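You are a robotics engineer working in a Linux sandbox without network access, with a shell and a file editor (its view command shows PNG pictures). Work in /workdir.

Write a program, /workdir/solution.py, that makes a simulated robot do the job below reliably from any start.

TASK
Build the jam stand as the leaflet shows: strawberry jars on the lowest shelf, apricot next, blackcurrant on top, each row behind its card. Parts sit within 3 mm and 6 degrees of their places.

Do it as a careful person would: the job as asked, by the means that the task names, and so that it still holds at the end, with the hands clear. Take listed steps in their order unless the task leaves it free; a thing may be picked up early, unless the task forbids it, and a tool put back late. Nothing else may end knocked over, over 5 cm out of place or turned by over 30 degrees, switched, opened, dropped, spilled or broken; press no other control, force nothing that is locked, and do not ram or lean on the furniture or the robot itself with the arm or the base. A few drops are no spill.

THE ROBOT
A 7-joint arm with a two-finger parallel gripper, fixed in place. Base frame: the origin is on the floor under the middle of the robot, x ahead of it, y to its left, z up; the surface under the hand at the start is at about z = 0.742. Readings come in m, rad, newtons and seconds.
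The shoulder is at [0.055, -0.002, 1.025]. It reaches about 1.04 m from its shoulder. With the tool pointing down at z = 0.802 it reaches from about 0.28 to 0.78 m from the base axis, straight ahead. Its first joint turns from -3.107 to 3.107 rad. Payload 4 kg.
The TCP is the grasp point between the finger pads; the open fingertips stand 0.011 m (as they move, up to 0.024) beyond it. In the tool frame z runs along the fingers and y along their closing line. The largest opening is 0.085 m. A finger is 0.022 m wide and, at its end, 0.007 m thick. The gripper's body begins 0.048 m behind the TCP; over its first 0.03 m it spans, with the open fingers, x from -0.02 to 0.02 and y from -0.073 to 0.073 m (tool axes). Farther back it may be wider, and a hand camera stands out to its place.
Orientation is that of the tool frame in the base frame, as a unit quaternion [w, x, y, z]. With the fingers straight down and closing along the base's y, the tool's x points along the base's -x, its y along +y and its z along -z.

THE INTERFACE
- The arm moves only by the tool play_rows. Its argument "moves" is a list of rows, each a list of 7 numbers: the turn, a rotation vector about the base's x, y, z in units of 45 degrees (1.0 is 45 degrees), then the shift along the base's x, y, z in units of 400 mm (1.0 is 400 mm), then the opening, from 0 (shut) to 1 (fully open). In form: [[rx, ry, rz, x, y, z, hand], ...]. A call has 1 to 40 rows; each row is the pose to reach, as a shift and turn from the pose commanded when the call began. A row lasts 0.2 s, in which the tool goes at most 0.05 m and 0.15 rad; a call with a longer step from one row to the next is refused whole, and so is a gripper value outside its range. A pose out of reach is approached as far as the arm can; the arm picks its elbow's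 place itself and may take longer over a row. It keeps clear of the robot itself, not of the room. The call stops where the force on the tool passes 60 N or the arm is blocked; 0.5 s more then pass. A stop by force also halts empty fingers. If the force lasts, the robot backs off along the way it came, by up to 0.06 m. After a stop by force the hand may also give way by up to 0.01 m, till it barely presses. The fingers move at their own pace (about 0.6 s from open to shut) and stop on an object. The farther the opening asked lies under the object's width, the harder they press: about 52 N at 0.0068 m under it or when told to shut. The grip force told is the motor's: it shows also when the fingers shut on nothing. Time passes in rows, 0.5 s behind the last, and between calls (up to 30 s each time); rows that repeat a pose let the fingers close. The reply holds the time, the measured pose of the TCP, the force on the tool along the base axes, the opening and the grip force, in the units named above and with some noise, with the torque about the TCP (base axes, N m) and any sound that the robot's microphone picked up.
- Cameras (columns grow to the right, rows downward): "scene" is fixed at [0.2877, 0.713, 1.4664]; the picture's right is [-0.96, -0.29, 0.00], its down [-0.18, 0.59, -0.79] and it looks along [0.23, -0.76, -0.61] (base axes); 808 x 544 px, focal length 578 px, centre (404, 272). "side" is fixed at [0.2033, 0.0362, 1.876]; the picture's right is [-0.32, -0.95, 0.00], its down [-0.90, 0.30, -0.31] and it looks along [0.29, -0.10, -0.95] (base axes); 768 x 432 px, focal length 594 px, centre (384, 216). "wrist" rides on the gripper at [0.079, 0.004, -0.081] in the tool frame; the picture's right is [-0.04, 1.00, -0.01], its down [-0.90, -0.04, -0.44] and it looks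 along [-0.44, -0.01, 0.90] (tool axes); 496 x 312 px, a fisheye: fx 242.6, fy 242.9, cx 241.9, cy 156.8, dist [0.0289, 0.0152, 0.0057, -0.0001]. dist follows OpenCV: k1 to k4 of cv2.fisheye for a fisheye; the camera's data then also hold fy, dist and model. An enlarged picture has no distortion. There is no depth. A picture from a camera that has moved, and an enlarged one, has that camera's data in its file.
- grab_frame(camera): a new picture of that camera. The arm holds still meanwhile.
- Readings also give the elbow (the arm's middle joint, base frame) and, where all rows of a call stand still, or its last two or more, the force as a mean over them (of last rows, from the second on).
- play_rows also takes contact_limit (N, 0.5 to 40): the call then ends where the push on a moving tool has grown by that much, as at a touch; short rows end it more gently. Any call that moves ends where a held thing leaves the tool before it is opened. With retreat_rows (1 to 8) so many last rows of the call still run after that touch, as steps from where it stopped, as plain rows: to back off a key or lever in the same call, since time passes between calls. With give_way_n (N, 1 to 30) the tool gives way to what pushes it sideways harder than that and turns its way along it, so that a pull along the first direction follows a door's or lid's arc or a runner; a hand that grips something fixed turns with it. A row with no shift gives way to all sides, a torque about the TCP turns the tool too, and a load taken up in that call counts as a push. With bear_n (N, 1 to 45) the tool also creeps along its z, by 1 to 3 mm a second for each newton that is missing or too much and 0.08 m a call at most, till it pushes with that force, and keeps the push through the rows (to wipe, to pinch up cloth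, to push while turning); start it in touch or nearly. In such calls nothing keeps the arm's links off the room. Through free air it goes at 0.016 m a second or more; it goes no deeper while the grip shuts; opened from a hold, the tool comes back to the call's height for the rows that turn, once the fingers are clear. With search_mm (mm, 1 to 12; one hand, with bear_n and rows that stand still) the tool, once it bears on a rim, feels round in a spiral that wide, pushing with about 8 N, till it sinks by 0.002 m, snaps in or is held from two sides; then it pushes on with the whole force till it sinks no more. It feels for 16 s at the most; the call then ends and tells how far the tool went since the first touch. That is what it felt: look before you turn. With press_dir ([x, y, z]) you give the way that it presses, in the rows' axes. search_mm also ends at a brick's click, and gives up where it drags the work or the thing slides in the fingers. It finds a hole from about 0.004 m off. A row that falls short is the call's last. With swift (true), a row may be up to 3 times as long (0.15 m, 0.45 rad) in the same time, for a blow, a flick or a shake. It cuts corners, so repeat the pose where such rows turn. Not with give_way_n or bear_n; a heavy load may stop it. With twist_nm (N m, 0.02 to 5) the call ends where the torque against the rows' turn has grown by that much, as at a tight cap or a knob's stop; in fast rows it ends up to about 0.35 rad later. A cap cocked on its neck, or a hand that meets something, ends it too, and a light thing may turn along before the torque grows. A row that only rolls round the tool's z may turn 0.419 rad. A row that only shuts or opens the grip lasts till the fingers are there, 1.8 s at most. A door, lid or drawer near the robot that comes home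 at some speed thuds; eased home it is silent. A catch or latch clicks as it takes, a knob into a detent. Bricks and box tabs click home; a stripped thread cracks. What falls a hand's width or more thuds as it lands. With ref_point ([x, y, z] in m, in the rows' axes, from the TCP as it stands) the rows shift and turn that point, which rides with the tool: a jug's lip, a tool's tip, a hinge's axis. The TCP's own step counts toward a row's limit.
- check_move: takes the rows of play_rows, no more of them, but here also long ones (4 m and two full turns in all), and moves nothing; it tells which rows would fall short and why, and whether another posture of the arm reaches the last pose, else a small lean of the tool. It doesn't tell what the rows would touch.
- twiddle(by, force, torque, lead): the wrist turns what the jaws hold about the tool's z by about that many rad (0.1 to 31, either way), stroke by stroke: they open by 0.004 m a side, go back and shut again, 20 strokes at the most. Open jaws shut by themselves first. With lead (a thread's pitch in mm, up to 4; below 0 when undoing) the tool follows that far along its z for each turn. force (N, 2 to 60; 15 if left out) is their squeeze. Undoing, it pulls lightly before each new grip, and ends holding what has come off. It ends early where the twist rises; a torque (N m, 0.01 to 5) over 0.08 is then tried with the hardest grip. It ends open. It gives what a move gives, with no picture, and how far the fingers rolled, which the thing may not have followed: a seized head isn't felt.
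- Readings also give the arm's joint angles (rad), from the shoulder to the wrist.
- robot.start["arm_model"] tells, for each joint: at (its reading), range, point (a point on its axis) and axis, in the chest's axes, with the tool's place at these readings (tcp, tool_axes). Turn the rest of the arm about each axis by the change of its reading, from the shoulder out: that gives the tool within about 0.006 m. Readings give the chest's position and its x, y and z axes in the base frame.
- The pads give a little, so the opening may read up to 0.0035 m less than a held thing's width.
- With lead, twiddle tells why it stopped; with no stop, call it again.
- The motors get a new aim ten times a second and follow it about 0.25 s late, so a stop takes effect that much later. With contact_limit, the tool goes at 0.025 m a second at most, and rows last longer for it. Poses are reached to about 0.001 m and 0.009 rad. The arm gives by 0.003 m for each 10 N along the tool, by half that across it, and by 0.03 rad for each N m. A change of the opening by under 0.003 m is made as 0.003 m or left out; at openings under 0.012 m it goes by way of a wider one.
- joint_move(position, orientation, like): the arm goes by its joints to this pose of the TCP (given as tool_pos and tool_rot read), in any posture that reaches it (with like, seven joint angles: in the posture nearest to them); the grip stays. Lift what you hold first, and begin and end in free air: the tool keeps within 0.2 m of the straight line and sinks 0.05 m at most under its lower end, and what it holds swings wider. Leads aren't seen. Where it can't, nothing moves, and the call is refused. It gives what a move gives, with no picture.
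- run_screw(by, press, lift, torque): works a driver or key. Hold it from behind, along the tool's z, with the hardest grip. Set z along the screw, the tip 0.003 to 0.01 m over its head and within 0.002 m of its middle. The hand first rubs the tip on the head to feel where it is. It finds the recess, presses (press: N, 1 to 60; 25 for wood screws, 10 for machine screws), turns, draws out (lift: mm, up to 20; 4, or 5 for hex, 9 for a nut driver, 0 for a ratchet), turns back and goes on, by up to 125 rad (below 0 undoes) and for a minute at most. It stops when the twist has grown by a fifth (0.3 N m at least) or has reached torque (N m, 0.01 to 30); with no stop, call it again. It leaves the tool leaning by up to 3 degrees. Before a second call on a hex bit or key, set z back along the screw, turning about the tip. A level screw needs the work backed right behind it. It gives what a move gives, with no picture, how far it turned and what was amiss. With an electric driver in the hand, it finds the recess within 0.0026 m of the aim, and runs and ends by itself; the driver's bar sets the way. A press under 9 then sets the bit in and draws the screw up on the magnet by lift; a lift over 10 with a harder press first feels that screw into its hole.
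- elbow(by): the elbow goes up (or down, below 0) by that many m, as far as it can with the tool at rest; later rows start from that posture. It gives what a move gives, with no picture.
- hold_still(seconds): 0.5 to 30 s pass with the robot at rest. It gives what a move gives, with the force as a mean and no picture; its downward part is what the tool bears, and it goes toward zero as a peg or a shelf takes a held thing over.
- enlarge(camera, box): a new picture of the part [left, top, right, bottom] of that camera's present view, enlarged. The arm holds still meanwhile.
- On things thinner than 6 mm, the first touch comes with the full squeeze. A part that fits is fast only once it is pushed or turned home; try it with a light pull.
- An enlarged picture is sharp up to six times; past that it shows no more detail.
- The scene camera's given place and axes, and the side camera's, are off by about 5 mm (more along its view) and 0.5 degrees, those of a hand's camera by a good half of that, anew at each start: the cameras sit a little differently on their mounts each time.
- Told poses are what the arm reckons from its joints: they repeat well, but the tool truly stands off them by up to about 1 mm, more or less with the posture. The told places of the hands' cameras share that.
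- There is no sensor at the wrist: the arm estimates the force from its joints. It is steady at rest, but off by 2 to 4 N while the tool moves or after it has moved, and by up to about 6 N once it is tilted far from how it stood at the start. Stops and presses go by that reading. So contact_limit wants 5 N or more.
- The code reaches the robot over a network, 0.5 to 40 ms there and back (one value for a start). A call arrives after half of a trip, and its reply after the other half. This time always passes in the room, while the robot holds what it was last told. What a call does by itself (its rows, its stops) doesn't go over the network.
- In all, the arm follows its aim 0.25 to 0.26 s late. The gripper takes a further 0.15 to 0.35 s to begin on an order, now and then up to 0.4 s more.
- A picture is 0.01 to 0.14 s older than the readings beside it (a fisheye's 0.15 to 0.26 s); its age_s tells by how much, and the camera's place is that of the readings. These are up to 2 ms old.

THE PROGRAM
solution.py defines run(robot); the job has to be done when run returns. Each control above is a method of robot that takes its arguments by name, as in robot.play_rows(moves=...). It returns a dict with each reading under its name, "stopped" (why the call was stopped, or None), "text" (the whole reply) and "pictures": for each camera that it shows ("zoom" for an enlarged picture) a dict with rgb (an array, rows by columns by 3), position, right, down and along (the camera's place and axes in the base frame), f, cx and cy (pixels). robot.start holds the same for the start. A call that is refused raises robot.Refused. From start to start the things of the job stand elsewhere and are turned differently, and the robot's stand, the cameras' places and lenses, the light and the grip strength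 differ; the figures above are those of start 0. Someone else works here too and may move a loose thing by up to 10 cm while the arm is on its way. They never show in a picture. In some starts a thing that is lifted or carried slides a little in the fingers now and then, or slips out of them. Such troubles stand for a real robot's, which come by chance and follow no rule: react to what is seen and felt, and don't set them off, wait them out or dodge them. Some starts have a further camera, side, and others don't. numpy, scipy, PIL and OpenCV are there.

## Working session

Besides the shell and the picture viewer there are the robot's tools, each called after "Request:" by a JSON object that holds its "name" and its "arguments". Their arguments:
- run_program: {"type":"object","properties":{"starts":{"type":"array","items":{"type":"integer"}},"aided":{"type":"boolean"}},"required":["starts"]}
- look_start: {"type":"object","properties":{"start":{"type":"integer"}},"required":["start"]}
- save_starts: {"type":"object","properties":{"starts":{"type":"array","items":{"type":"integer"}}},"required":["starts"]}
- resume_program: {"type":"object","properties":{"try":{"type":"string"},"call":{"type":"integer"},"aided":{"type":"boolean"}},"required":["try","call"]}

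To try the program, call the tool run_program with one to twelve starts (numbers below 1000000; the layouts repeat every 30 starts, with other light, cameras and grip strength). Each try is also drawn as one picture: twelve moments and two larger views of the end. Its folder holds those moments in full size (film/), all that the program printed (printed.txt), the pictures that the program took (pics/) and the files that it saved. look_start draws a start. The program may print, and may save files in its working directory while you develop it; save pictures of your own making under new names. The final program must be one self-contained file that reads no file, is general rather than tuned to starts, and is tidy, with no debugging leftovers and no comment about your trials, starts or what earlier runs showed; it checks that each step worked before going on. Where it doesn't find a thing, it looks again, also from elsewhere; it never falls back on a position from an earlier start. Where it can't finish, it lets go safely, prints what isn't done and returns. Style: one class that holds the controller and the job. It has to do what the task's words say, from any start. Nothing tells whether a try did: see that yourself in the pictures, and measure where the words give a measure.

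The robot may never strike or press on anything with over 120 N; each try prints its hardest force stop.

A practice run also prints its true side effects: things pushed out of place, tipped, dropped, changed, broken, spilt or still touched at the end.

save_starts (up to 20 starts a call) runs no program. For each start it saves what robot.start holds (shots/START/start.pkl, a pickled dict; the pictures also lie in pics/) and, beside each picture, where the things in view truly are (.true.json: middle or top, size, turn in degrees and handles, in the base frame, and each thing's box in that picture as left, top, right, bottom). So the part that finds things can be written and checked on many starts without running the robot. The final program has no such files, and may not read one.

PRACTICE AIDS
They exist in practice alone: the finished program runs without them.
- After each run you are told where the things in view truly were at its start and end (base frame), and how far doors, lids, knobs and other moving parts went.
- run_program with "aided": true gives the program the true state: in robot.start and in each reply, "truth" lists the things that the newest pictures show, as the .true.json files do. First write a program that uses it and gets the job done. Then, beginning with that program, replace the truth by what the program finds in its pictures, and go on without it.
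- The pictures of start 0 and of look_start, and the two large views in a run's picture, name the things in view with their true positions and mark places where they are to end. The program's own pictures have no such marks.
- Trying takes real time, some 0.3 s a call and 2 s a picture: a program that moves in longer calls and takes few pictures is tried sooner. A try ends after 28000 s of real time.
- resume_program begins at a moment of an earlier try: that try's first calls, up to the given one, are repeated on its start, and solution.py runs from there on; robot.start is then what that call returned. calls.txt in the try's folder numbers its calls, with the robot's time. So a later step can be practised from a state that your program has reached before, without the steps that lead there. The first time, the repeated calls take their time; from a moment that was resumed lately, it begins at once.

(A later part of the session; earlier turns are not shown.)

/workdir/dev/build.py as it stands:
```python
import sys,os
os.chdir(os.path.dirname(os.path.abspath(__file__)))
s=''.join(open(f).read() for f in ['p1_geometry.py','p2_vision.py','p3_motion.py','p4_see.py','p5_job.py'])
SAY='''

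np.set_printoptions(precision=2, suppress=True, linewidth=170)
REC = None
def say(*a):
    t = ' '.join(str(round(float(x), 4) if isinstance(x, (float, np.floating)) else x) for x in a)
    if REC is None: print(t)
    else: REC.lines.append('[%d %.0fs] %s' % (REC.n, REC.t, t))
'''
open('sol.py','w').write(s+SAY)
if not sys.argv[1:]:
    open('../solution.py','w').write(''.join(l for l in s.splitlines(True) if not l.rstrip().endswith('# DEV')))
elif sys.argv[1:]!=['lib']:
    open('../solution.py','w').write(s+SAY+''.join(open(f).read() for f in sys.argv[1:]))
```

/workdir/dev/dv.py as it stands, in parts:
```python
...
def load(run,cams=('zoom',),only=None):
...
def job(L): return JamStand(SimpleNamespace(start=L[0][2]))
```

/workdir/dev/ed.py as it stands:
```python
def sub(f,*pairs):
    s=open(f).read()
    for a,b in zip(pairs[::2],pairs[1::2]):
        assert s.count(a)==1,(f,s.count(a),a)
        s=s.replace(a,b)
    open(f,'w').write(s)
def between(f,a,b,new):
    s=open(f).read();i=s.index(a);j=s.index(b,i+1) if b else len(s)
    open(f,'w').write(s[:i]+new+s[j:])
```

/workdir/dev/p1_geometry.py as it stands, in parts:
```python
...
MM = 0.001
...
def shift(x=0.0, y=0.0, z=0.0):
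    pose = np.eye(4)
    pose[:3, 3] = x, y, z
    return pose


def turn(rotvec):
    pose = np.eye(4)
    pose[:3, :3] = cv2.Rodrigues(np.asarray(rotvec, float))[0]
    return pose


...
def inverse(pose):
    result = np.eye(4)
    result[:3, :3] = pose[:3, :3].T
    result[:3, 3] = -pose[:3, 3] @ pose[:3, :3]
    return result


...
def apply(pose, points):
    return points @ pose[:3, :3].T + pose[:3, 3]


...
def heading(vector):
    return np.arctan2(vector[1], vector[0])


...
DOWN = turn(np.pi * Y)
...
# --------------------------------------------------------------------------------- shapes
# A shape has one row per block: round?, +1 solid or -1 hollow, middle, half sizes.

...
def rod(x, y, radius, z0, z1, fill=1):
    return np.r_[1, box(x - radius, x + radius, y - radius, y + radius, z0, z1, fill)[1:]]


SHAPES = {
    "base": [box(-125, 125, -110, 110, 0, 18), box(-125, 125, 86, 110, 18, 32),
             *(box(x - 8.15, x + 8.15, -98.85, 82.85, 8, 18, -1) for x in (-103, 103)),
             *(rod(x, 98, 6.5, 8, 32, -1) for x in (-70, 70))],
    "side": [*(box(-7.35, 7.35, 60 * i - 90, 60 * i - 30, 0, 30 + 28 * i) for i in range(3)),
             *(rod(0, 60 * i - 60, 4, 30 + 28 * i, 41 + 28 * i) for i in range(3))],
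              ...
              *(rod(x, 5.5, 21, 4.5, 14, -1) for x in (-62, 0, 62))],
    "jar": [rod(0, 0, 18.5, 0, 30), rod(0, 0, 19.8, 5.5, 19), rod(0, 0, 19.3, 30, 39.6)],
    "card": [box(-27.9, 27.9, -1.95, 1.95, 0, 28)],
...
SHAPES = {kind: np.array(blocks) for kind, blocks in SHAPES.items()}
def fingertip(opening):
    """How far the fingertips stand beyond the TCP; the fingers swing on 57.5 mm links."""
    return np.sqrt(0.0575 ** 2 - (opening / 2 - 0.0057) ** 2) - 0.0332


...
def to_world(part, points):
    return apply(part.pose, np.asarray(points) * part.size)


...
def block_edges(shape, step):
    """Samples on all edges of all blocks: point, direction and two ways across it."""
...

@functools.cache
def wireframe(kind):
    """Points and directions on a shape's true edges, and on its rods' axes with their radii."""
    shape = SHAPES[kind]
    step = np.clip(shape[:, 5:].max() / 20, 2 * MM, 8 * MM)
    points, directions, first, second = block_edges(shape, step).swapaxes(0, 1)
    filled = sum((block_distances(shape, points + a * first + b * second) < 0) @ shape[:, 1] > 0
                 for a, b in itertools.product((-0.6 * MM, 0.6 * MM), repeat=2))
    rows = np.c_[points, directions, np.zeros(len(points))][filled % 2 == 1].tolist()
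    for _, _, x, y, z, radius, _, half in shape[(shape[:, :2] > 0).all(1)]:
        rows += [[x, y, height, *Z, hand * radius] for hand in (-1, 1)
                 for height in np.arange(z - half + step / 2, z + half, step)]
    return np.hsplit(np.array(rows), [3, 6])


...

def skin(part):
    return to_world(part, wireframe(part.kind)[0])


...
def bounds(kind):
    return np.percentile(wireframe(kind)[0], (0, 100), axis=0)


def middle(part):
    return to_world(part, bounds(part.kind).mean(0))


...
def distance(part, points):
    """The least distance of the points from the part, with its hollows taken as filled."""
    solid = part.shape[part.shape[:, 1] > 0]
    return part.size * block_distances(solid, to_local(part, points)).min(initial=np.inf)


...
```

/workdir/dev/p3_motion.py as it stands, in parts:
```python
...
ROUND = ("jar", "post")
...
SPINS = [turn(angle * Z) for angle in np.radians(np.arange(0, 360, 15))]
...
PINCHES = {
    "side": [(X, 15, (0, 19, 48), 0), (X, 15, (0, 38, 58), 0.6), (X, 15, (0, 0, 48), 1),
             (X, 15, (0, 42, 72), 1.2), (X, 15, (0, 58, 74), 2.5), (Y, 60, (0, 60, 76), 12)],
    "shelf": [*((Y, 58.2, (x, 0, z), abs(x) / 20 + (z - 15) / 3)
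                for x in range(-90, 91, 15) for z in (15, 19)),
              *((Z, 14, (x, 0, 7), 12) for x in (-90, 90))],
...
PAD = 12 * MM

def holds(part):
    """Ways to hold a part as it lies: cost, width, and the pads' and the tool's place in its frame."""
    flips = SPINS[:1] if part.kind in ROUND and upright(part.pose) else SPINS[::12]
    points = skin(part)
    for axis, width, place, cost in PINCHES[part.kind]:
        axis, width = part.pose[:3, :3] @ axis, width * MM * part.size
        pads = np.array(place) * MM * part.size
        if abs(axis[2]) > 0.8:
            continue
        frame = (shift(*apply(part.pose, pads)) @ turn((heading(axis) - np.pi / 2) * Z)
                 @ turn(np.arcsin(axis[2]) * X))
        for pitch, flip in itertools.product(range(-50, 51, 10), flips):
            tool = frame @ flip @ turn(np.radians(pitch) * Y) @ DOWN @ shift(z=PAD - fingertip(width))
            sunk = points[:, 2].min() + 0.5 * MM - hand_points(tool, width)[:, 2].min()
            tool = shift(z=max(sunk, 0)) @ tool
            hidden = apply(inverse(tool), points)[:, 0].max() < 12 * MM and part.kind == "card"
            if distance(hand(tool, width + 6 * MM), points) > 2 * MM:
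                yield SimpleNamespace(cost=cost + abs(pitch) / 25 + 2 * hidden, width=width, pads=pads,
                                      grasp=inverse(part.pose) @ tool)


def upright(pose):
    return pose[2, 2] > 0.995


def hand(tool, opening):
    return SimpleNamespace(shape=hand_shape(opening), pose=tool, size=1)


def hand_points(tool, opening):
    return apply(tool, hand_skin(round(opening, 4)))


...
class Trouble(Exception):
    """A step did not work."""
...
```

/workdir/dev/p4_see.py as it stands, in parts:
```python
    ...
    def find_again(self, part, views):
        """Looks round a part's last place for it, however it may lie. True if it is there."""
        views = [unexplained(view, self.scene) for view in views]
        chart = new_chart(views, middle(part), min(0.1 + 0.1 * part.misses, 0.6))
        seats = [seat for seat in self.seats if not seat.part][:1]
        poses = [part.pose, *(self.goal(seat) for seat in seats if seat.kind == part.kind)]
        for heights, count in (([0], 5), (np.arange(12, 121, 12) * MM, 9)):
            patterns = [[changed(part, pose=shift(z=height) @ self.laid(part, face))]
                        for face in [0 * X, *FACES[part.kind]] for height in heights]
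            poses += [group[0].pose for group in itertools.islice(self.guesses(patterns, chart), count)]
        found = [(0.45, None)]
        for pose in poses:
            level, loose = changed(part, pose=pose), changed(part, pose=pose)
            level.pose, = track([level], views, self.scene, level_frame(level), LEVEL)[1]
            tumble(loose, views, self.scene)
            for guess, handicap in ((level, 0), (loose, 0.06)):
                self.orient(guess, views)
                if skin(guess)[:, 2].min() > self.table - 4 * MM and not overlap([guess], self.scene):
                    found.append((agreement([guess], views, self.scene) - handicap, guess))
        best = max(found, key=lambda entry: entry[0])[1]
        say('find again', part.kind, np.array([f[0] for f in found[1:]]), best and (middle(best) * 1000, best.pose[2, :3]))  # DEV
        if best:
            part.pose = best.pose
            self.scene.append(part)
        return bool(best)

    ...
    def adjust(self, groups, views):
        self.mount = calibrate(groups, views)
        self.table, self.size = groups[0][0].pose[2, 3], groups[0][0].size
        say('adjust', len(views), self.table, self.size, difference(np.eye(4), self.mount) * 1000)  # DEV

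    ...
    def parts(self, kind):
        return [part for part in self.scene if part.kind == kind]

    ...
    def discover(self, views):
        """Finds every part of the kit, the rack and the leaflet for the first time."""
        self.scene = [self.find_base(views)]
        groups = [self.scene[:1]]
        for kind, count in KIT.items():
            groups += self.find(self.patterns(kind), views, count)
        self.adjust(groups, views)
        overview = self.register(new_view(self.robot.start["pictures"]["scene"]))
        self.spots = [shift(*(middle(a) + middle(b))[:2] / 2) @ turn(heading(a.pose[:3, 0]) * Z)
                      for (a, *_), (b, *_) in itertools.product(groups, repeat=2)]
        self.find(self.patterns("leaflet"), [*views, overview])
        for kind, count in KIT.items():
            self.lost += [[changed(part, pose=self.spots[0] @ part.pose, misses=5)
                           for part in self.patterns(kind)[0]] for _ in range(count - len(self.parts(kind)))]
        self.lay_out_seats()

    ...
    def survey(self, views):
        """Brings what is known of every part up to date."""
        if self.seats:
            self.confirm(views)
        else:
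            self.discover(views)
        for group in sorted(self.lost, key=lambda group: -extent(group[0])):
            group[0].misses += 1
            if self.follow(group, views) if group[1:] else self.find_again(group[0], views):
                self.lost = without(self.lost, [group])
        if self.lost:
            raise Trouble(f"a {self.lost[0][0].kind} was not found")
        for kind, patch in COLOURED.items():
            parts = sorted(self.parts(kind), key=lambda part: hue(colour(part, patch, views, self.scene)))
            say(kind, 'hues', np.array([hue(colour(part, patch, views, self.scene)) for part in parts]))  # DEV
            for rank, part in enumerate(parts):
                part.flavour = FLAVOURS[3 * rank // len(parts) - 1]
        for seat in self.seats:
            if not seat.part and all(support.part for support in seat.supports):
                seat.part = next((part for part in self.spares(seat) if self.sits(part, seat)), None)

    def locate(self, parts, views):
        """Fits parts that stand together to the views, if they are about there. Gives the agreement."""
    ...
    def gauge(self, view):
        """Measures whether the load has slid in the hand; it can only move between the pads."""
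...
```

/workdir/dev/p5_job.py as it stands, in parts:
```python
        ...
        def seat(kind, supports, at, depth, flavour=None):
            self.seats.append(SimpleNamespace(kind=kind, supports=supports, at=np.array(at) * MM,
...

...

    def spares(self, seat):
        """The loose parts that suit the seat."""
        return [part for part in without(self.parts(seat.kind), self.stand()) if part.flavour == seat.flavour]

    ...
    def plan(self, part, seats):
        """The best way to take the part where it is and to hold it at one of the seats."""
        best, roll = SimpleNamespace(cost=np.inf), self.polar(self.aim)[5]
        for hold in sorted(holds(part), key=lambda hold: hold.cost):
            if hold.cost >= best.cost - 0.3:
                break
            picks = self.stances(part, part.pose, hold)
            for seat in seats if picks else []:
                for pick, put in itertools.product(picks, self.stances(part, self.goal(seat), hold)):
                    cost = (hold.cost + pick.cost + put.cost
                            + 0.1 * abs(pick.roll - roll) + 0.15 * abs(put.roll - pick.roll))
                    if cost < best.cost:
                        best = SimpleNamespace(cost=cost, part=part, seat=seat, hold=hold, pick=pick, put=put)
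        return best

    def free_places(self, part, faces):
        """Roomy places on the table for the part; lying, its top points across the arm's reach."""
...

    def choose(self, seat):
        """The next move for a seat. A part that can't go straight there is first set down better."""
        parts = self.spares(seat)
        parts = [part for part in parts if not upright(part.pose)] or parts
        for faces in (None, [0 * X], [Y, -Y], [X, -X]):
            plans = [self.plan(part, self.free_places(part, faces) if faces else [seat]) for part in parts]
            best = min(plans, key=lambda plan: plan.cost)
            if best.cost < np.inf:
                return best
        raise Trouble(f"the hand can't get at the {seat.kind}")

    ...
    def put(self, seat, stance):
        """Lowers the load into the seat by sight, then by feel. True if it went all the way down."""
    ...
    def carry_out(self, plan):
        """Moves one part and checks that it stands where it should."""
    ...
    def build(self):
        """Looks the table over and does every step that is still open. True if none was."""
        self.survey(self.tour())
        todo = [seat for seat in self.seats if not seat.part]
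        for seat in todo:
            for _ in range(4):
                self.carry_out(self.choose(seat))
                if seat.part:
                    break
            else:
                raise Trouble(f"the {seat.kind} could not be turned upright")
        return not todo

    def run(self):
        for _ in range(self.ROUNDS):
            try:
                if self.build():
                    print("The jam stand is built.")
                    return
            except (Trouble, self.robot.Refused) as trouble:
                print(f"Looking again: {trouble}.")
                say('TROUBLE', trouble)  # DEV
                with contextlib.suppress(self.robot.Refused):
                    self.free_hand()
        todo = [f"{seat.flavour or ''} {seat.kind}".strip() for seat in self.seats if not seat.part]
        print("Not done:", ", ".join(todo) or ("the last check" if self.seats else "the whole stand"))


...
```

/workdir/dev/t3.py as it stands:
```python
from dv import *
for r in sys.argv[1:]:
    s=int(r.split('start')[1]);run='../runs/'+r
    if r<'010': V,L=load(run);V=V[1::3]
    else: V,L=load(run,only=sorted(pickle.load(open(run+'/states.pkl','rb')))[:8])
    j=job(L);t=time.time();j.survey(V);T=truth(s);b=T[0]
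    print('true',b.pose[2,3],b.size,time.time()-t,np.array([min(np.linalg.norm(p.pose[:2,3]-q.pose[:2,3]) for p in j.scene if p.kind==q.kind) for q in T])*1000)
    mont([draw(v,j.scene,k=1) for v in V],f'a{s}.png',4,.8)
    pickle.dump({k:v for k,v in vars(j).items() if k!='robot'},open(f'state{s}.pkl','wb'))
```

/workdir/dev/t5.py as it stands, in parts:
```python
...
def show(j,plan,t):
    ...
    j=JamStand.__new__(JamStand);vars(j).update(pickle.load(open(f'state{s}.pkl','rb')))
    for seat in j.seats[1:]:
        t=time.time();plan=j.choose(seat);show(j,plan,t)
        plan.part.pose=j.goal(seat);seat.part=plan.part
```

```bash
cd /workdir/dev; export OMP_NUM_THREADS=1 OPENBLAS_NUM_THREADS=1; python3 - <<'E'
from ed import *
f='p1_geometry.py'
sub(f,'rod(0, 0, 18.5, 0, 30)','rod(0, 0, 18.6, 0, 30, 2)','# A shape has one row per block: round?, +1 solid or -1 hollow, middle, half sizes.','# A shape has one row per block: round?, fill, middle, half sizes.\n# The fill is 1 for a solid, -1 for a hollow and 2 for glass, whose edges do not show.',
'''    points, directions, first, second = block_edges(shape, step).swapaxes(0, 1)''','''    points, directions, first, second = block_edges(shape[shape[:, 1] < 2], step).swapaxes(0, 1)''',
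'shape[(shape[:, :2] > 0).all(1)]','shape[(shape[:, :2] == 1).all(1)]',
'''def skin(part):
    return to_world(part, wireframe(part.kind)[0])
''','''@functools.cache
def skeleton(kind):
    """Points that span the whole of a shape."""
    shape = SHAPES[kind]
    return np.r_[wireframe(kind)[0], block_edges(shape[shape[:, 1] > 0], 10 * MM)[:, 0]]


def skin(part):
    return to_world(part, skeleton(part.kind))
''','np.percentile(wireframe(kind)[0], (0, 100), axis=0)','np.percentile(skeleton(kind), (0, 100), axis=0)')
E
python3 build.py lib; (python3 -m cProfile -s cumtime t3.py 009_start19 > o1.txt 2>&1 & python3 t5.py 0 1 > o2.txt 2>&1; wait); grep -v "^ *$" o1.txt | cut -c1-150 | head -60; cat o2.txt
```

```text
  base view 0.8396 142 [-23.909   2.222  16.883  -1.108  -2.74  -33.632]
  base view 0.9162 344 [ -9.606   1.927  12.343  -0.993  -5.664 -30.287]
  base view 0.9065 195 [ -0.406  -3.843   9.153   3.179   0.313 -24.948]
  base view 0.8224 100 [  5.784 -18.048  13.883 -14.996  -3.618 -43.163]
  base view 0.7747 32 [ 25.256 -20.701  35.612  -7.37   -1.899 -34.047]
  base view 0.8797 422 [  2.795  -2.148  11.057   1.648   4.513 -30.704]
  base view 0.8955 358 [ -8.039   5.154   9.511  -4.969   7.656 -29.502]
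  base view 0.0 0 [-34.016  14.368  34.579   0.      0.      0.   ]
  scatter [0.089 0.068 0.014 0.103 0.058 0.073]
adjust 4 0.7298 0.9582 [-3.157 -3.895 -1.231  6.507  4.144 -0.086]
find shelf 3 [0.789 0.783 0.756 0.43  0.427 0.414 0.405]
find side 2 [0.72  0.698 0.415 0.332 0.28  0.258]
find rack 1 [0.754 0.513 0.304 0.256 0.242]
find sign 1 [0.776 0.355 0.292 0.252 0.237]
find jar 9 [0.717 0.693 0.687 0.686 0.672 0.668 0.65  0.649 0.587 0.368 0.32  0.309 0.298]
  scatter [0.137 0.062 0.185 0.147 0.282 0.25 ]
adjust 8 0.7365 0.9569 [-3.892 -2.591 -7.033  7.314  4.078 -1.056]
scene camera 0.7467 [-0.673 -0.969 -7.415 -4.287  4.686  1.977]
find easel 1 [0.698 0.696 0.652 0.633 0.395 0.39  0.389 0.372 0.292 0.281 0.271 0.245 0.244]
jar hues [-1.641 -1.615 -1.607 -0.049 -0.044 -0.04   0.48   0.484  0.487]
card hues [-1.625 -0.028  0.507]
true 0.739 0.956 48.944459438323975 [0.087 0.464 0.771 0.492 0.348 0.289 0.745 0.612 1.255 0.677 0.891 0.863 0.397 0.95  0.535 0.639]
         9253171 function calls (9231627 primitive calls) in 52.691 seconds
   Ordered by: cumulative time
   ncalls  tottime  percall  cumtime  percall filename:lineno(function)
    397/1    0.005    0.000   52.698   52.698 {built-in method builtins.exec}
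        1    0.001    0.001   52.698   52.698 t3.py:1(<module>)
        1    0.000    0.000   48.943   48.943 sol.py:1058(survey)
        1    0.004    0.004   48.327   48.327 sol.py:1010(discover)
        6    0.003    0.000   32.486    5.414 sol.py:918(find)
       57    0.002    0.000   22.724    0.399 sol.py:908(guesses)
       15   10.074    0.672   22.578    1.505 sol.py:393(scan)
     3948    2.392    0.001   12.610    0.003 sol.py:358(edge_match)
      135    0.009    0.000   12.008    0.089 sol.py:438(align)
      270    1.052    0.004   11.983    0.044 sol.py:424(try_steps)
       34    3.528    0.104   11.886    0.350 sol.py:372(level_edges)
        1    0.002    0.002   10.688   10.688 sol.py:975(find_base)
     3195    0.053    0.000   10.128    0.003 sol.py:475(edge_equations)
     4951    0.395    0.000    8.124    0.002 sol.py:329(seen_edges)
      140    0.000    0.000    7.330    0.052 {built-in method builtins.next}
       59    0.046    0.001    6.581    0.112 sol.py:491(refine)
     5158    0.767    0.000    5.855    0.001 sol.py:253(unhidden)
     5889    2.130    0.000    5.467    0.001 sol.py:349(edge_normals)
     9810    0.263    0.000    5.418    0.001 sol.py:316(pixel_index)
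     1941    1.154    0.001    4.687    0.002 sol.py:456(edge_offsets)
        2    0.000    0.000    4.442    2.221 sol.py:970(adjust)
   467111    4.442    0.000    4.442    0.000 {method 'reduce' of 'numpy.ufunc' objects}
        2    0.081    0.040    4.441    2.221 sol.py:541(calibrate)
   136569    1.112    0.000    4.239    0.000 _linalg.py:2623(norm)
    12023    2.193    0.000    4.092    0.000 sol.py:311(project)
   153972    0.542    0.000    2.978    0.000 sol.py:38(motion)
    23388    1.564    0.000    2.938    0.000 numeric.py:1556(cross)
        1    0.002    0.002    2.672    2.672 dv.py:7(load)
       25    1.300    0.052    2.505    0.100 sol.py:289(new_view)
   138091    2.234    0.000    2.234    0.000 sol.py:63(apply)
   160172    0.464    0.000    2.198    0.000 sol.py:32(turn)
     9510    0.852    0.000    2.131    0.000 sol.py:170(material_between)
       57    0.012    0.000    1.892    0.033 __init__.py:1(<module>)
       74    0.315    0.004    1.672    0.023 sol.py:306(edge_gaps)
     8960    0.428    0.000    1.627    0.000 sol.py:218(outline)
side  cost 0.71 [ 0. 19. 49.] w 15 tilt 0.0 0.0 cant 0 0 room 16.2 26.5 gap 8 8 t 1.0
side  cost 0.69 [ 0. 19. 49.] w 15 tilt 10.0 10.0 cant 0 0 room 40.0 24.8 gap 8 8 t 0.4
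shelf  cost 0.16 [ 0.  0. 15.] w 59 tilt 0.0 0.0 cant 0 0 room 14.0 23.5 gap 8 8 t 7.6
shelf  cost 3.42 [15.  0. 15.] w 59 tilt 50.0 50.0 cant 0 0 room 12.0 9.7 gap 8 8 t 5.3
shelf  cost 0.10 [ 0.  0. 15.] w 59 tilt 0.0 0.0 cant 0 0 room 40.0 17.4 gap 8 8 t 0.7
jar  cost 0.59 [ 0.  0. 31.] w 40 tilt 0.0 0.0 cant 0 0 room 20.9 9.8 gap 8 8 t 1.1
jar  cost 0.70 [ 0.  0. 31.] w 40 tilt 0.0 0.0 cant 0 0 room 21.4 8.9 gap 8 5 t 2.1
jar  cost 0.81 [ 0.  0. 31.] w 40 tilt 0.0 0.0 cant 0 0 room 22.5 8.9 gap 8 5 t 0.9
jar  cost 0.58 [ 0.  0. 31.] w 40 tilt 0.0 0.0 cant 0 0 room 34.9 9.8 gap 8 8 t 1.0
jar  cost 0.70 [ 0.  0. 31.] w 40 tilt 0.0 0.0 cant 0 0 room 40.0 8.9 gap 8 5 t 1.9
jar  cost 0.72 [ 0.  0. 31.] w 40 tilt 0.0 0.0 cant 0 0 room 25.4 8.9 gap 8 5 t 1.2
jar  cost 0.40 [ 0.  0. 31.] w 40 tilt 0.0 0.0 cant 0 0 room 37.6 9.8 gap 8 8 t 0.9
jar  cost 0.43 [ 0.  0. 31.] w 40 tilt 0.0 0.0 cant 0 0 room 18.4 9.8 gap 8 8 t 0.6
jar  cost 0.67 [ 0.  0. 31.] w 40 tilt 0.0 0.0 cant 0 0 room 40.0 9.8 gap 8 8 t 0.4
card  cost 7.85 [29.  0. 30.] w 4 tilt 0.0 0.0 cant 0 0 room 7.3 4.9 gap 8 5 t 5.6
card  cost 17.86 [-25.   0.  30.] w 4 tilt 10.0 10.0 cant 0 0 room 0.5 1.8 gap 8 2 t 5.9
card  cost 3.60 [-31.   0.  30.] w 4 tilt 0.0 0.0 cant 0 0 room 7.3 6.8 gap 8 5 t 3.8
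post  cost 1.29 [  0.   0. 134.] w 12 tilt 0.0 0.0 cant 0 0 room 23.4 11.4 gap 8 8 t 0.6
post  cost 1.21 [  0.   0. 134.] w 12 tilt 0.0 0.0 cant 0 0 room 40.0 11.4 gap 8 8 t 0.3
sign  cost 0.05 [ 0.  0. 30.] w 22 tilt 0.0 0.0 cant 0 0 room 40.0 38.7 gap 8 8 t 0.1
side  cost 0.43 [ 0. 20. 50.] w 16 tilt 0.0 0.0 cant 0 0 room 12.3 27.9 gap 8 8 t 0.6
side  cost 1.33 [ 0. 40. 61.] w 16 tilt 10.0 10.0 cant 0 0 room 40.0 27.5 gap 8 8 t 0.4
shelf  cost 0.16 [ 0.  0. 16.] w 61 tilt 0.0 0.0 cant 0 0 room 19.1 24.7 gap 8 8 t 3.1
shelf  cost 0.58 [ 0.  0. 16.] w 61 tilt 0.0 0.0 cant 0 0 room 9.3 18.4 gap 5 8 t 2.8
shelf  cost 2.44 [ 0.  0. 20.] w 61 tilt 0.0 0.0 cant 0 0 room 6.9 22.6 gap 8 8 t 1.6
jar  cost 0.56 [ 0.  0. 33.] w 42 tilt 0.0 0.0 cant 0 0 room 21.2 10.6 gap 8 8 t 2.0
jar  cost 0.62 [ 0.  0. 33.] w 42 tilt 0.0 0.0 cant 0 0 room 24.7 9.7 gap 8 5 t 1.6
jar  cost 0.87 [ 0.  0. 33.] w 42 tilt 0.0 0.0 cant 0 0 room 12.8 9.7 gap 8 5 t 1.2
jar  cost 0.53 [ 0.  0. 33.] w 42 tilt 0.0 0.0 cant 0 0 room 21.5 10.6 gap 8 8 t 2.3
jar  cost 0.66 [ 0.  0. 33.] w 42 tilt 0.0 0.0 cant 0 0 room 17.4 9.7 gap 8 5 t 2.0
jar  cost 1.21 [ 0.  0. 33.] w 42 tilt 10.0 10.0 cant 0 0 room 22.4 8.8 gap 8 5 t 1.6
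jar  cost 0.30 [ 0.  0. 33.] w 42 tilt 0.0 0.0 cant 0 0 room 28.7 10.6 gap 8 8 t 0.8
jar  cost 0.31 [ 0.  0. 33.] w 42 tilt 0.0 0.0 cant 0 0 room 40.0 10.6 gap 8 8 t 0.6
jar  cost 0.30 [ 0.  0. 33.] w 42 tilt 0.0 0.0 cant 0 0 room 40.0 10.6 gap 8 8 t 0.3
card  cost 4.24 [33.  0. 31.] w 4 tilt 0.0 0.0 cant 0 0 room 7.6 6.3 gap 8 5 t 5.1
card  cost 13.68 [-28.   0.  31.] w 4 tilt 20.0 20.0 cant 0 0 room 3.1 0.5 gap 8 2 t 4.9
card  cost 3.33 [-33.   0.  31.] w 4 tilt 0.0 0.0 cant 0 0 room 7.9 7.5 gap 8 5 t 4.0
post  cost 1.25 [  0.   0. 139.] w 13 tilt 0.0 0.0 cant 0 0 room 20.1 12.1 gap 8 8 t 0.7
post  cost 1.20 [  0.   0. 139.] w 13 tilt 0.0 0.0 cant 0 0 room 40.0 12.1 gap 8 8 t 0.4
sign  cost 0.09 [ 0.  0. 31.] w 23 tilt 0.0 0.0 cant 0 0 room 32.4 40.0 gap 8 8 t 0.1
```

```bash
cd /workdir/dev; export OMP_NUM_THREADS=1 OPENBLAS_NUM_THREADS=1; python3 - <<'E'
from ed import *
between('p3_motion.py','def holds(','def upright(','''def holds(part):
    """Ways to hold a part as it lies, best first: the width, and the pads and tool in its frame."""
    flips = SPINS[:1] if part.kind in ROUND and upright(part.pose) else SPINS[::12]
    options = [(cost + abs(pitch) / 25 + (pitch / 35) ** 2, axis, width, place, pitch, flip)
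               for axis, width, place, cost in PINCHES[part.kind] if abs(part.pose[2, :3] @ axis) < 0.8
               for pitch in range(-50, 51, 10) for flip in flips]
    points = skin(part)
    for cost, axis, width, place, pitch, flip in sorted(options, key=lambda option: option[0]):
        axis, width, pads = part.pose[:3, :3] @ axis, width * MM * part.size, np.array(place) * MM * part.size
        tool = (shift(*apply(part.pose, pads)) @ turn((heading(axis) - np.pi / 2) * Z)
                @ turn(np.arcsin(axis[2]) * X) @ flip @ turn(np.radians(pitch) * Y)
                @ DOWN @ shift(z=PAD - fingertip(width)))
        sunk = points[:, 2].min() + 0.5 * MM - hand_points(tool, width)[:, 2].min()
        tool = shift(z=max(sunk, 0)) @ tool
        if distance(hand(tool, width + 6 * MM), points) > 2 * MM:
            yield SimpleNamespace(cost=cost, width=width, pads=pads, grasp=inverse(part.pose) @ tool,
                                  hidden=part.kind == "card" and apply(inverse(tool), middle(part))[0] < 0)


''')
f='p5_job.py'
sub(f,'''(hold.cost + pick.cost + put.cost
''','''(hold.cost + 2 * hold.hidden + pick.cost + put.cost
''','''            if hold.cost >= best.cost - 0.3:''','''            if hold.cost >= 0.6 * best.cost:''')
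between(f,'    def choose(','    # -----','''    def choose(self):
        """The next move. A part that can't go straight to its seat is first set down better."""
        first, *rest = self.open_seats()
        pairs = [(part, seat) for seat in [first, *(seat for seat in rest if seat.kind == first.kind == "card")]
                 for part in self.spares(seat)]
        pairs = [(part, seat) for part, seat in pairs if not upright(part.pose)] or pairs
        for faces in (None, [0 * X], [Y, -Y], [X, -X]):
            plans = [self.plan(part, self.free_places(part, faces) if faces else [seat]) for part, seat in pairs]
            best = min(plans, key=lambda plan: plan.cost)
            if best.cost < np.inf:
                return best
        raise Trouble(f"the hand can't get at the {first.kind}")

''')
sub(f,'''    def spares(''','''    def open_seats(self):
        return [seat for seat in self.seats if not seat.part]

    def spares(''','''for seat in self.seats if not seat.part]
        print''','''for seat in self.open_seats()]
        print''')
between(f,'        todo = [seat for seat in self.seats if not seat.part]','    def run(','''        count = len(self.open_seats())
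        for _ in range(count + 3):
            if self.open_seats():
                self.carry_out(self.choose())
        return count == 0

''')
sub('p4_see.py','''        seats = [seat for seat in self.seats if not seat.part][:1]
''','','for seat in seats if','for seat in self.open_seats()[:3] if',
'''        for seat in self.seats:
            if not seat.part and all(''','''        for seat in self.open_seats():
            if all(''','''views, count)
        self.adjust(groups, views)
''','''views, count)
            if kind in ("shelf", "jar"):
                self.adjust(groups, views)
''')
sub('t5.py','''    for seat in j.seats[1:]:
        t=time.time();plan=j.choose(seat);''','''    while j.open_seats():
        t=time.time();plan=j.choose();seat=plan.seat;''')
E
python3 build.py lib; (python3 t3.py 009_start19 010_start4 > o1.txt 2>&1 & python3 t5.py 0 1 > o2.txt 2>&1; wait); grep -E "adjust|jar 9|true" o1.txt | cut -c1-150; grep -v ^jar o2.txt
cat > t9.py <<'E'
from dv import *
for run,ns in (('010_start1',[188,192,209,213,253,257,274,278,297,301,318,322,341,345]),('010_start0',[172,176,195])):
  run='../runs/'+run
  S=pickle.load(open(run+'/states.pkl','rb'));V,L=load(run,only=ns)
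  for v in V:
    st=pickle.loads(S[v.n]);v.pose=v.told@st['mount'];j=job(L);j.scene=st['scene'];j.tool=st['tool']
    for p in j.scene: p.size=p.size[1];p.shape=SHAPES[p.kind]
    if not st['load']:
        p=min(j.parts('jar'),key=lambda p:np.linalg.norm(middle(p)-j.tool[:3,3]));j.locate([p],[v]);held=inverse(j.tool)@p.pose
    else: p=st['load']
    j.load=SimpleNamespace(part=p,held=held);j.gauge(v)
E
python3 t9.py
```

```text
adjust 4 0.7298 0.9582 [-3.157 -3.895 -1.231  6.507  4.144 -0.086]
adjust 8 0.7372 0.9567 [-3.624 -2.392 -8.021  7.067  3.152 -1.24 ]
find jar 9 [0.764 0.692 0.689 0.681 0.679 0.673 0.67  0.658 0.629 0.373 0.35  0.315 0.303]
adjust 8 0.7365 0.9569 [-3.883 -2.586 -7.053  7.311  4.057 -1.062]
true 0.739 0.956 41.231696128845215 [0.084 0.46  0.766 0.495 0.344 0.288 0.742 0.597 1.253 0.72  0.888 0.861 0.398 0.949 0.537 0.637]
adjust 4 0.7393 1.0739 [-0.163 -1.477  0.801  2.017  1.691 -5.577]
adjust 8 0.7364 1.074 [-0.007 -2.03   3.554  1.418  1.788 -6.232]
find jar 9 [0.78  0.773 0.76  0.732 0.716 0.708 0.701 0.698 0.694 0.367 0.354 0.286 0.275]
adjust 8 0.7351 1.0744 [ 0.226 -2.486  4.913  1.178  1.822 -5.676]
true 0.735 1.076 40.28167510032654 [1.076 0.983 1.062 1.03  1.216 0.775 1.141 0.634 1.218 0.686 0.155 1.031 0.992 0.576 0.351 0.805]
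side  cost 0.71 [ 0. 19. 49.] w 15 tilt 0.0 0.0 cant 0 0 room 16.2 26.5 gap 8 8 t 0.7
side  cost 0.77 [ 0. 19. 49.] w 15 tilt 10.0 10.0 cant 0 0 room 40.0 24.8 gap 8 8 t 0.3
shelf  cost 0.16 [ 0.  0. 15.] w 59 tilt 0.0 0.0 cant 0 0 room 14.0 23.5 gap 8 8 t 4.1
shelf  cost 4.51 [ 0.  0. 15.] w 59 tilt 0.0 0.0 cant 0 0 room 2.5 17.4 gap 2 8 t 3.3
shelf  cost 0.60 [ 0.  0. 15.] w 59 tilt 0.0 0.0 cant 0 0 room 40.0 17.4 gap 8 8 t 0.8
card  cost 4.72 [-31.   0.  30.] w 4 tilt 0.0 0.0 cant 0 0 room 7.3 6.8 gap 8 5 t 11.7
card  cost 5.99 [29.  0. 30.] w 4 tilt 0.0 0.0 cant 0 0 room 7.3 4.9 gap 8 5 t 9.2
card  cost 7.85 [29.  0. 30.] w 4 tilt 0.0 0.0 cant 0 0 room 7.3 4.9 gap 8 5 t 4.2
post  cost 1.29 [  0.   0. 134.] w 12 tilt 0.0 0.0 cant 0 0 room 23.4 11.4 gap 8 8 t 0.5
post  cost 1.21 [  0.   0. 134.] w 12 tilt 0.0 0.0 cant 0 0 room 40.0 11.4 gap 8 8 t 0.3
sign  cost 0.05 [ 0.  0. 30.] w 22 tilt 0.0 0.0 cant 0 0 room 40.0 38.7 gap 8 8 t 0.2
side  cost 0.43 [ 0. 20. 50.] w 16 tilt 0.0 0.0 cant 0 0 room 12.3 27.9 gap 8 8 t 0.5
side  cost 1.42 [ 0. 40. 61.] w 16 tilt 0.0 0.0 cant 0 0 room 40.0 19.2 gap 8 8 t 0.3
shelf  cost 0.16 [ 0.  0. 16.] w 61 tilt 0.0 0.0 cant 0 0 room 19.1 24.7 gap 8 8 t 2.3
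shelf  cost 0.58 [ 0.  0. 16.] w 61 tilt 0.0 0.0 cant 0 0 room 9.3 18.4 gap 5 8 t 1.6
shelf  cost 2.44 [ 0.  0. 20.] w 61 tilt 0.0 0.0 cant 0 0 room 6.9 22.6 gap 8 8 t 1.0
card  cost 4.24 [33.  0. 31.] w 4 tilt 0.0 0.0 cant 0 0 room 7.6 6.3 gap 8 5 t 12.7
card  cost 4.27 [-33.   0.  31.] w 4 tilt 0.0 0.0 cant 0 0 room 7.9 7.5 gap 8 5 t 8.1
card  cost 5.57 [30.  0. 31.] w 4 tilt 0.0 0.0 cant 0 0 room 7.9 5.6 gap 8 5 t 4.2
post  cost 1.25 [  0.   0. 139.] w 13 tilt 0.0 0.0 cant 0 0 room 20.1 12.1 gap 8 8 t 0.7
post  cost 1.20 [  0.   0. 139.] w 13 tilt 0.0 0.0 cant 0 0 room 40.0 12.1 gap 8 8 t 0.4
sign  cost 0.09 [ 0.  0. 31.] w 23 tilt 0.0 0.0 cant 0 0 room 32.4 40.0 gap 8 8 t 0.2
  locate jar 1 0.79 [-0.125  0.178  0.   ]
  gauge 0.79 0.81 [ 0.611  0.056 -0.641 -2.611  6.732  0.009]
  gauge 0.81 0.8 [ 0.519 -0.017 -0.484 -0.259  7.008  0.004]
  locate jar 1 0.8 [ 0.676 -0.216  0.   ]
  gauge 0.8 0.81 [ 0.118 -0.194 -0.18   2.248 -2.543 -0.034]
  gauge 0.79 0.81 [ 0.34  -0.392 -0.255  4.037  2.65  -0.079]
  locate jar 1 0.75 [0.17  0.196 0.   ]
  gauge 0.75 0.74 [ 0.084 -0.318 -0.211  6.543 -2.122  0.108]
  gauge 0.74 0.74 [ 0.344 -0.116 -0.338  0.35   0.506  0.078]
  locate jar 1 0.79 [-0.063 -0.016 -0.   ]
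  gauge 0.79 0.79 [ 0.494 -0.002 -0.476  3.791  6.86   0.071]
  gauge 0.79 0.8 [ 0.471  0.039 -0.436  1.24   5.743  0.054]
  locate jar 1 0.74 [-0.358 -0.053 -0.   ]
  gauge 0.74 0.73 [ 0.148  0.002 -0.144  3.723  0.837 -0.666]
  gauge 0.79 0.8 [ 0.763  0.103 -0.499 -0.496 12.131  0.097]
  locate jar 1 0.75 [ 0.058 -0.077  0.   ]
  gauge 0.75 0.77 [ 0.232 -0.157 -0.4    1.86  -1.271 -0.076]
  gauge 0.75 0.76 [ 0.361  0.017 -0.443 -2.427 -0.105 -0.047]
  locate jar 1 0.79 [ 0.018 -0.23  -0.   ]
  gauge 0.79 0.79 [ 0.505  0.101 -0.457 -1.252  5.735  0.043]
  gauge 0.82 0.82 [ 0.089  0.054 -0.177 -0.386 -0.141  0.022]
  locate jar 1 0.84 [-0.167  0.188  0.   ]
  gauge 0.84 0.86 [  0.038  -0.008  -0.402  -1.351 -12.302   0.004]
  gauge 0.87 0.87 [ 0.167 -0.109 -0.394  0.102 -1.007  0.01 ]
  locate jar 1 0.78 [ 0.592 -0.667 -0.   ]
  gauge 0.78 0.78 [-0.051  0.042  0.035 -0.346 -1.528  0.02 ]
```

```bash
cd /workdir/dev; python3 build.py hooks.py; python3 -m pyflakes ../solution.py 2>/dev/null | head
```

```text
(no output)
```

Request:
{"name": "run_program", "arguments": {"starts": [1,0], "aided": true}}

```text
start 1: the program ran to its end; ended at 759 s after 469 calls; force stops 0; side effects: none; picture: runs/011_start1/film.png
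truly, at the start (base frame, m): jam stand base middle [0.563, 0.038, 0.765], turned -85.0 degrees; stepped side middle [0.315, -0.014, 0.8], turned 176.0 degrees; sign post middle [0.572, -0.155, 0.843], turned -31.0 degrees; stepped side middle [0.398, -0.028, 0.8], turned -162.0 degrees; sign post middle [0.594, -0.203, 0.843], turned -70.0 degrees; jar shelf middle [0.337, 0.278, 0.756], turned -92.0 degrees; flavour card middle [0.655, -0.277, 0.775], turned 115.0 degrees; strawberry jam jar middle [0.414, -0.193, 0.769], turned -104.0 degrees; strawberry jam jar middle [0.486, -0.144, 0.769], turned -63.0 degrees; strawberry jam jar middle [0.404, -0.254, 0.769], turned -109.0 degrees; jar shelf middle [0.433, 0.311, 0.756], turned -92.0 degrees; flavour card middle [0.599, -0.267, 0.775], turned 115.0 degrees; apricot jam jar middle [0.414, -0.334, 0.769], turned -75.0 degrees; apricot jam jar middle [0.322, -0.174, 0.769], turned -115.0 degrees; apricot jam jar middle [0.498, -0.209, 0.769], turned -164.0 degrees; jar shelf middle [0.518, 0.312, 0.756], turned -89.0 degrees
truly, at the end (base frame, m): jam stand base middle [0.563, 0.038, 0.765], turned -85.0 degrees; stepped side middle [0.565, -0.071, 0.809], turned -85.0 degrees; sign post middle [0.672, -0.026, 0.846], turned -21.0 degrees; stepped side middle [0.545, 0.144, 0.809], turned -85.0 degrees; sign post middle [0.658, 0.12, 0.846], turned -15.0 degrees; jar shelf middle [0.492, 0.031, 0.796], turned -85.0 degrees; flavour card middle [0.468, 0.029, 0.807], turned 95.0 degrees; strawberry jam jar middle [0.497, 0.031, 0.815], turned -158.0 degrees; strawberry jam jar middle [0.503, -0.033, 0.815], turned -105.0 degrees; strawberry jam jar middle [0.492, 0.097, 0.815], turned -63.0 degrees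; jar shelf middle [0.555, 0.036, 0.825], turned -85.0 degrees; flavour card middle [0.532, 0.034, 0.837], turned 95.0 degrees; apricot jam jar middle [0.56, 0.036, 0.844], turned -25.0 degrees; apricot jam jar middle [0.567, -0.028, 0.844], turned -68.0 degrees; apricot jam jar middle [0.556, 0.102, 0.844], turned -134.0 degrees; jar shelf middle [0.618, 0.042, 0.855], turned -85.0 degrees
The jam stand is built.
real 997 cpu 154

start 0: the program ran to its end; ended at 884 s after 538 calls; force stops 0; side effects: none; picture: runs/011_start0/film.png
truly, at the start (base frame, m): jam stand base middle [0.506, -0.114, 0.758], turned -107.0 degrees; stepped side middle [0.288, -0.111, 0.792], turned 171.0 degrees; sign post middle [0.587, -0.352, 0.834], turned -29.0 degrees; stepped side middle [0.351, -0.082, 0.792], turned 168.0 degrees; sign post middle [0.571, -0.4, 0.834], turned -97.0 degrees; jar shelf middle [0.377, 0.185, 0.749], turned -94.0 degrees; flavour card middle [0.564, -0.493, 0.767], turned -108.0 degrees; strawberry jam jar middle [0.344, -0.449, 0.762], turned -80.0 degrees; strawberry jam jar middle [0.48, -0.408, 0.762], turned -101.0 degrees; strawberry jam jar middle [0.411, -0.305, 0.762], turned 79.0 degrees; jar shelf middle [0.452, 0.178, 0.749], turned -94.0 degrees; flavour card middle [0.532, -0.448, 0.767], turned -108.0 degrees; apricot jam jar middle [0.354, -0.28, 0.762], turned -76.0 degrees; apricot jam jar middle [0.398, -0.434, 0.762], turned -108.0 degrees; apricot jam jar middle [0.397, -0.516, 0.762], turned -83.0 degrees; jar shelf middle [0.547, 0.156, 0.749], turned -96.0 degrees
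truly, at the end (base frame, m): jam stand base middle [0.505, -0.114, 0.758], turned -107.0 degrees; stepped side middle [0.467, -0.212, 0.8], turned -107.0 degrees; sign post middle [0.579, -0.212, 0.837], turned -27.0 degrees; stepped side middle [0.529, -0.012, 0.8], turned -107.0 degrees; sign post middle [0.622, -0.076, 0.837], turned -22.0 degrees; jar shelf middle [0.556, -0.13, 0.845], turned -107.0 degrees; flavour card middle [0.417, -0.088, 0.799], turned -107.0 degrees; strawberry jam jar middle [0.426, -0.157, 0.806], turned -85.0 degrees; strawberry jam jar middle [0.445, -0.097, 0.806], turned -81.0 degrees; strawberry jam jar middle [0.464, -0.037, 0.806], turned 118.0 degrees; jar shelf middle [0.498, -0.112, 0.816], turned -107.0 degrees; flavour card middle [0.477, -0.106, 0.827], turned -107.0 degrees; apricot jam jar middle [0.485, -0.175, 0.835], turned -53.0 degrees; apricot jam jar middle [0.504, -0.114, 0.835], turned -68.0 degrees; apricot jam jar middle [0.522, -0.054, 0.835], turned -95.0 degrees; jar shelf middle [0.44, -0.094, 0.788], turned -107.0 degrees
Looking again: the jar is not in the hand as it should be.
The jam stand is built.
real 1148 cpu 189
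```

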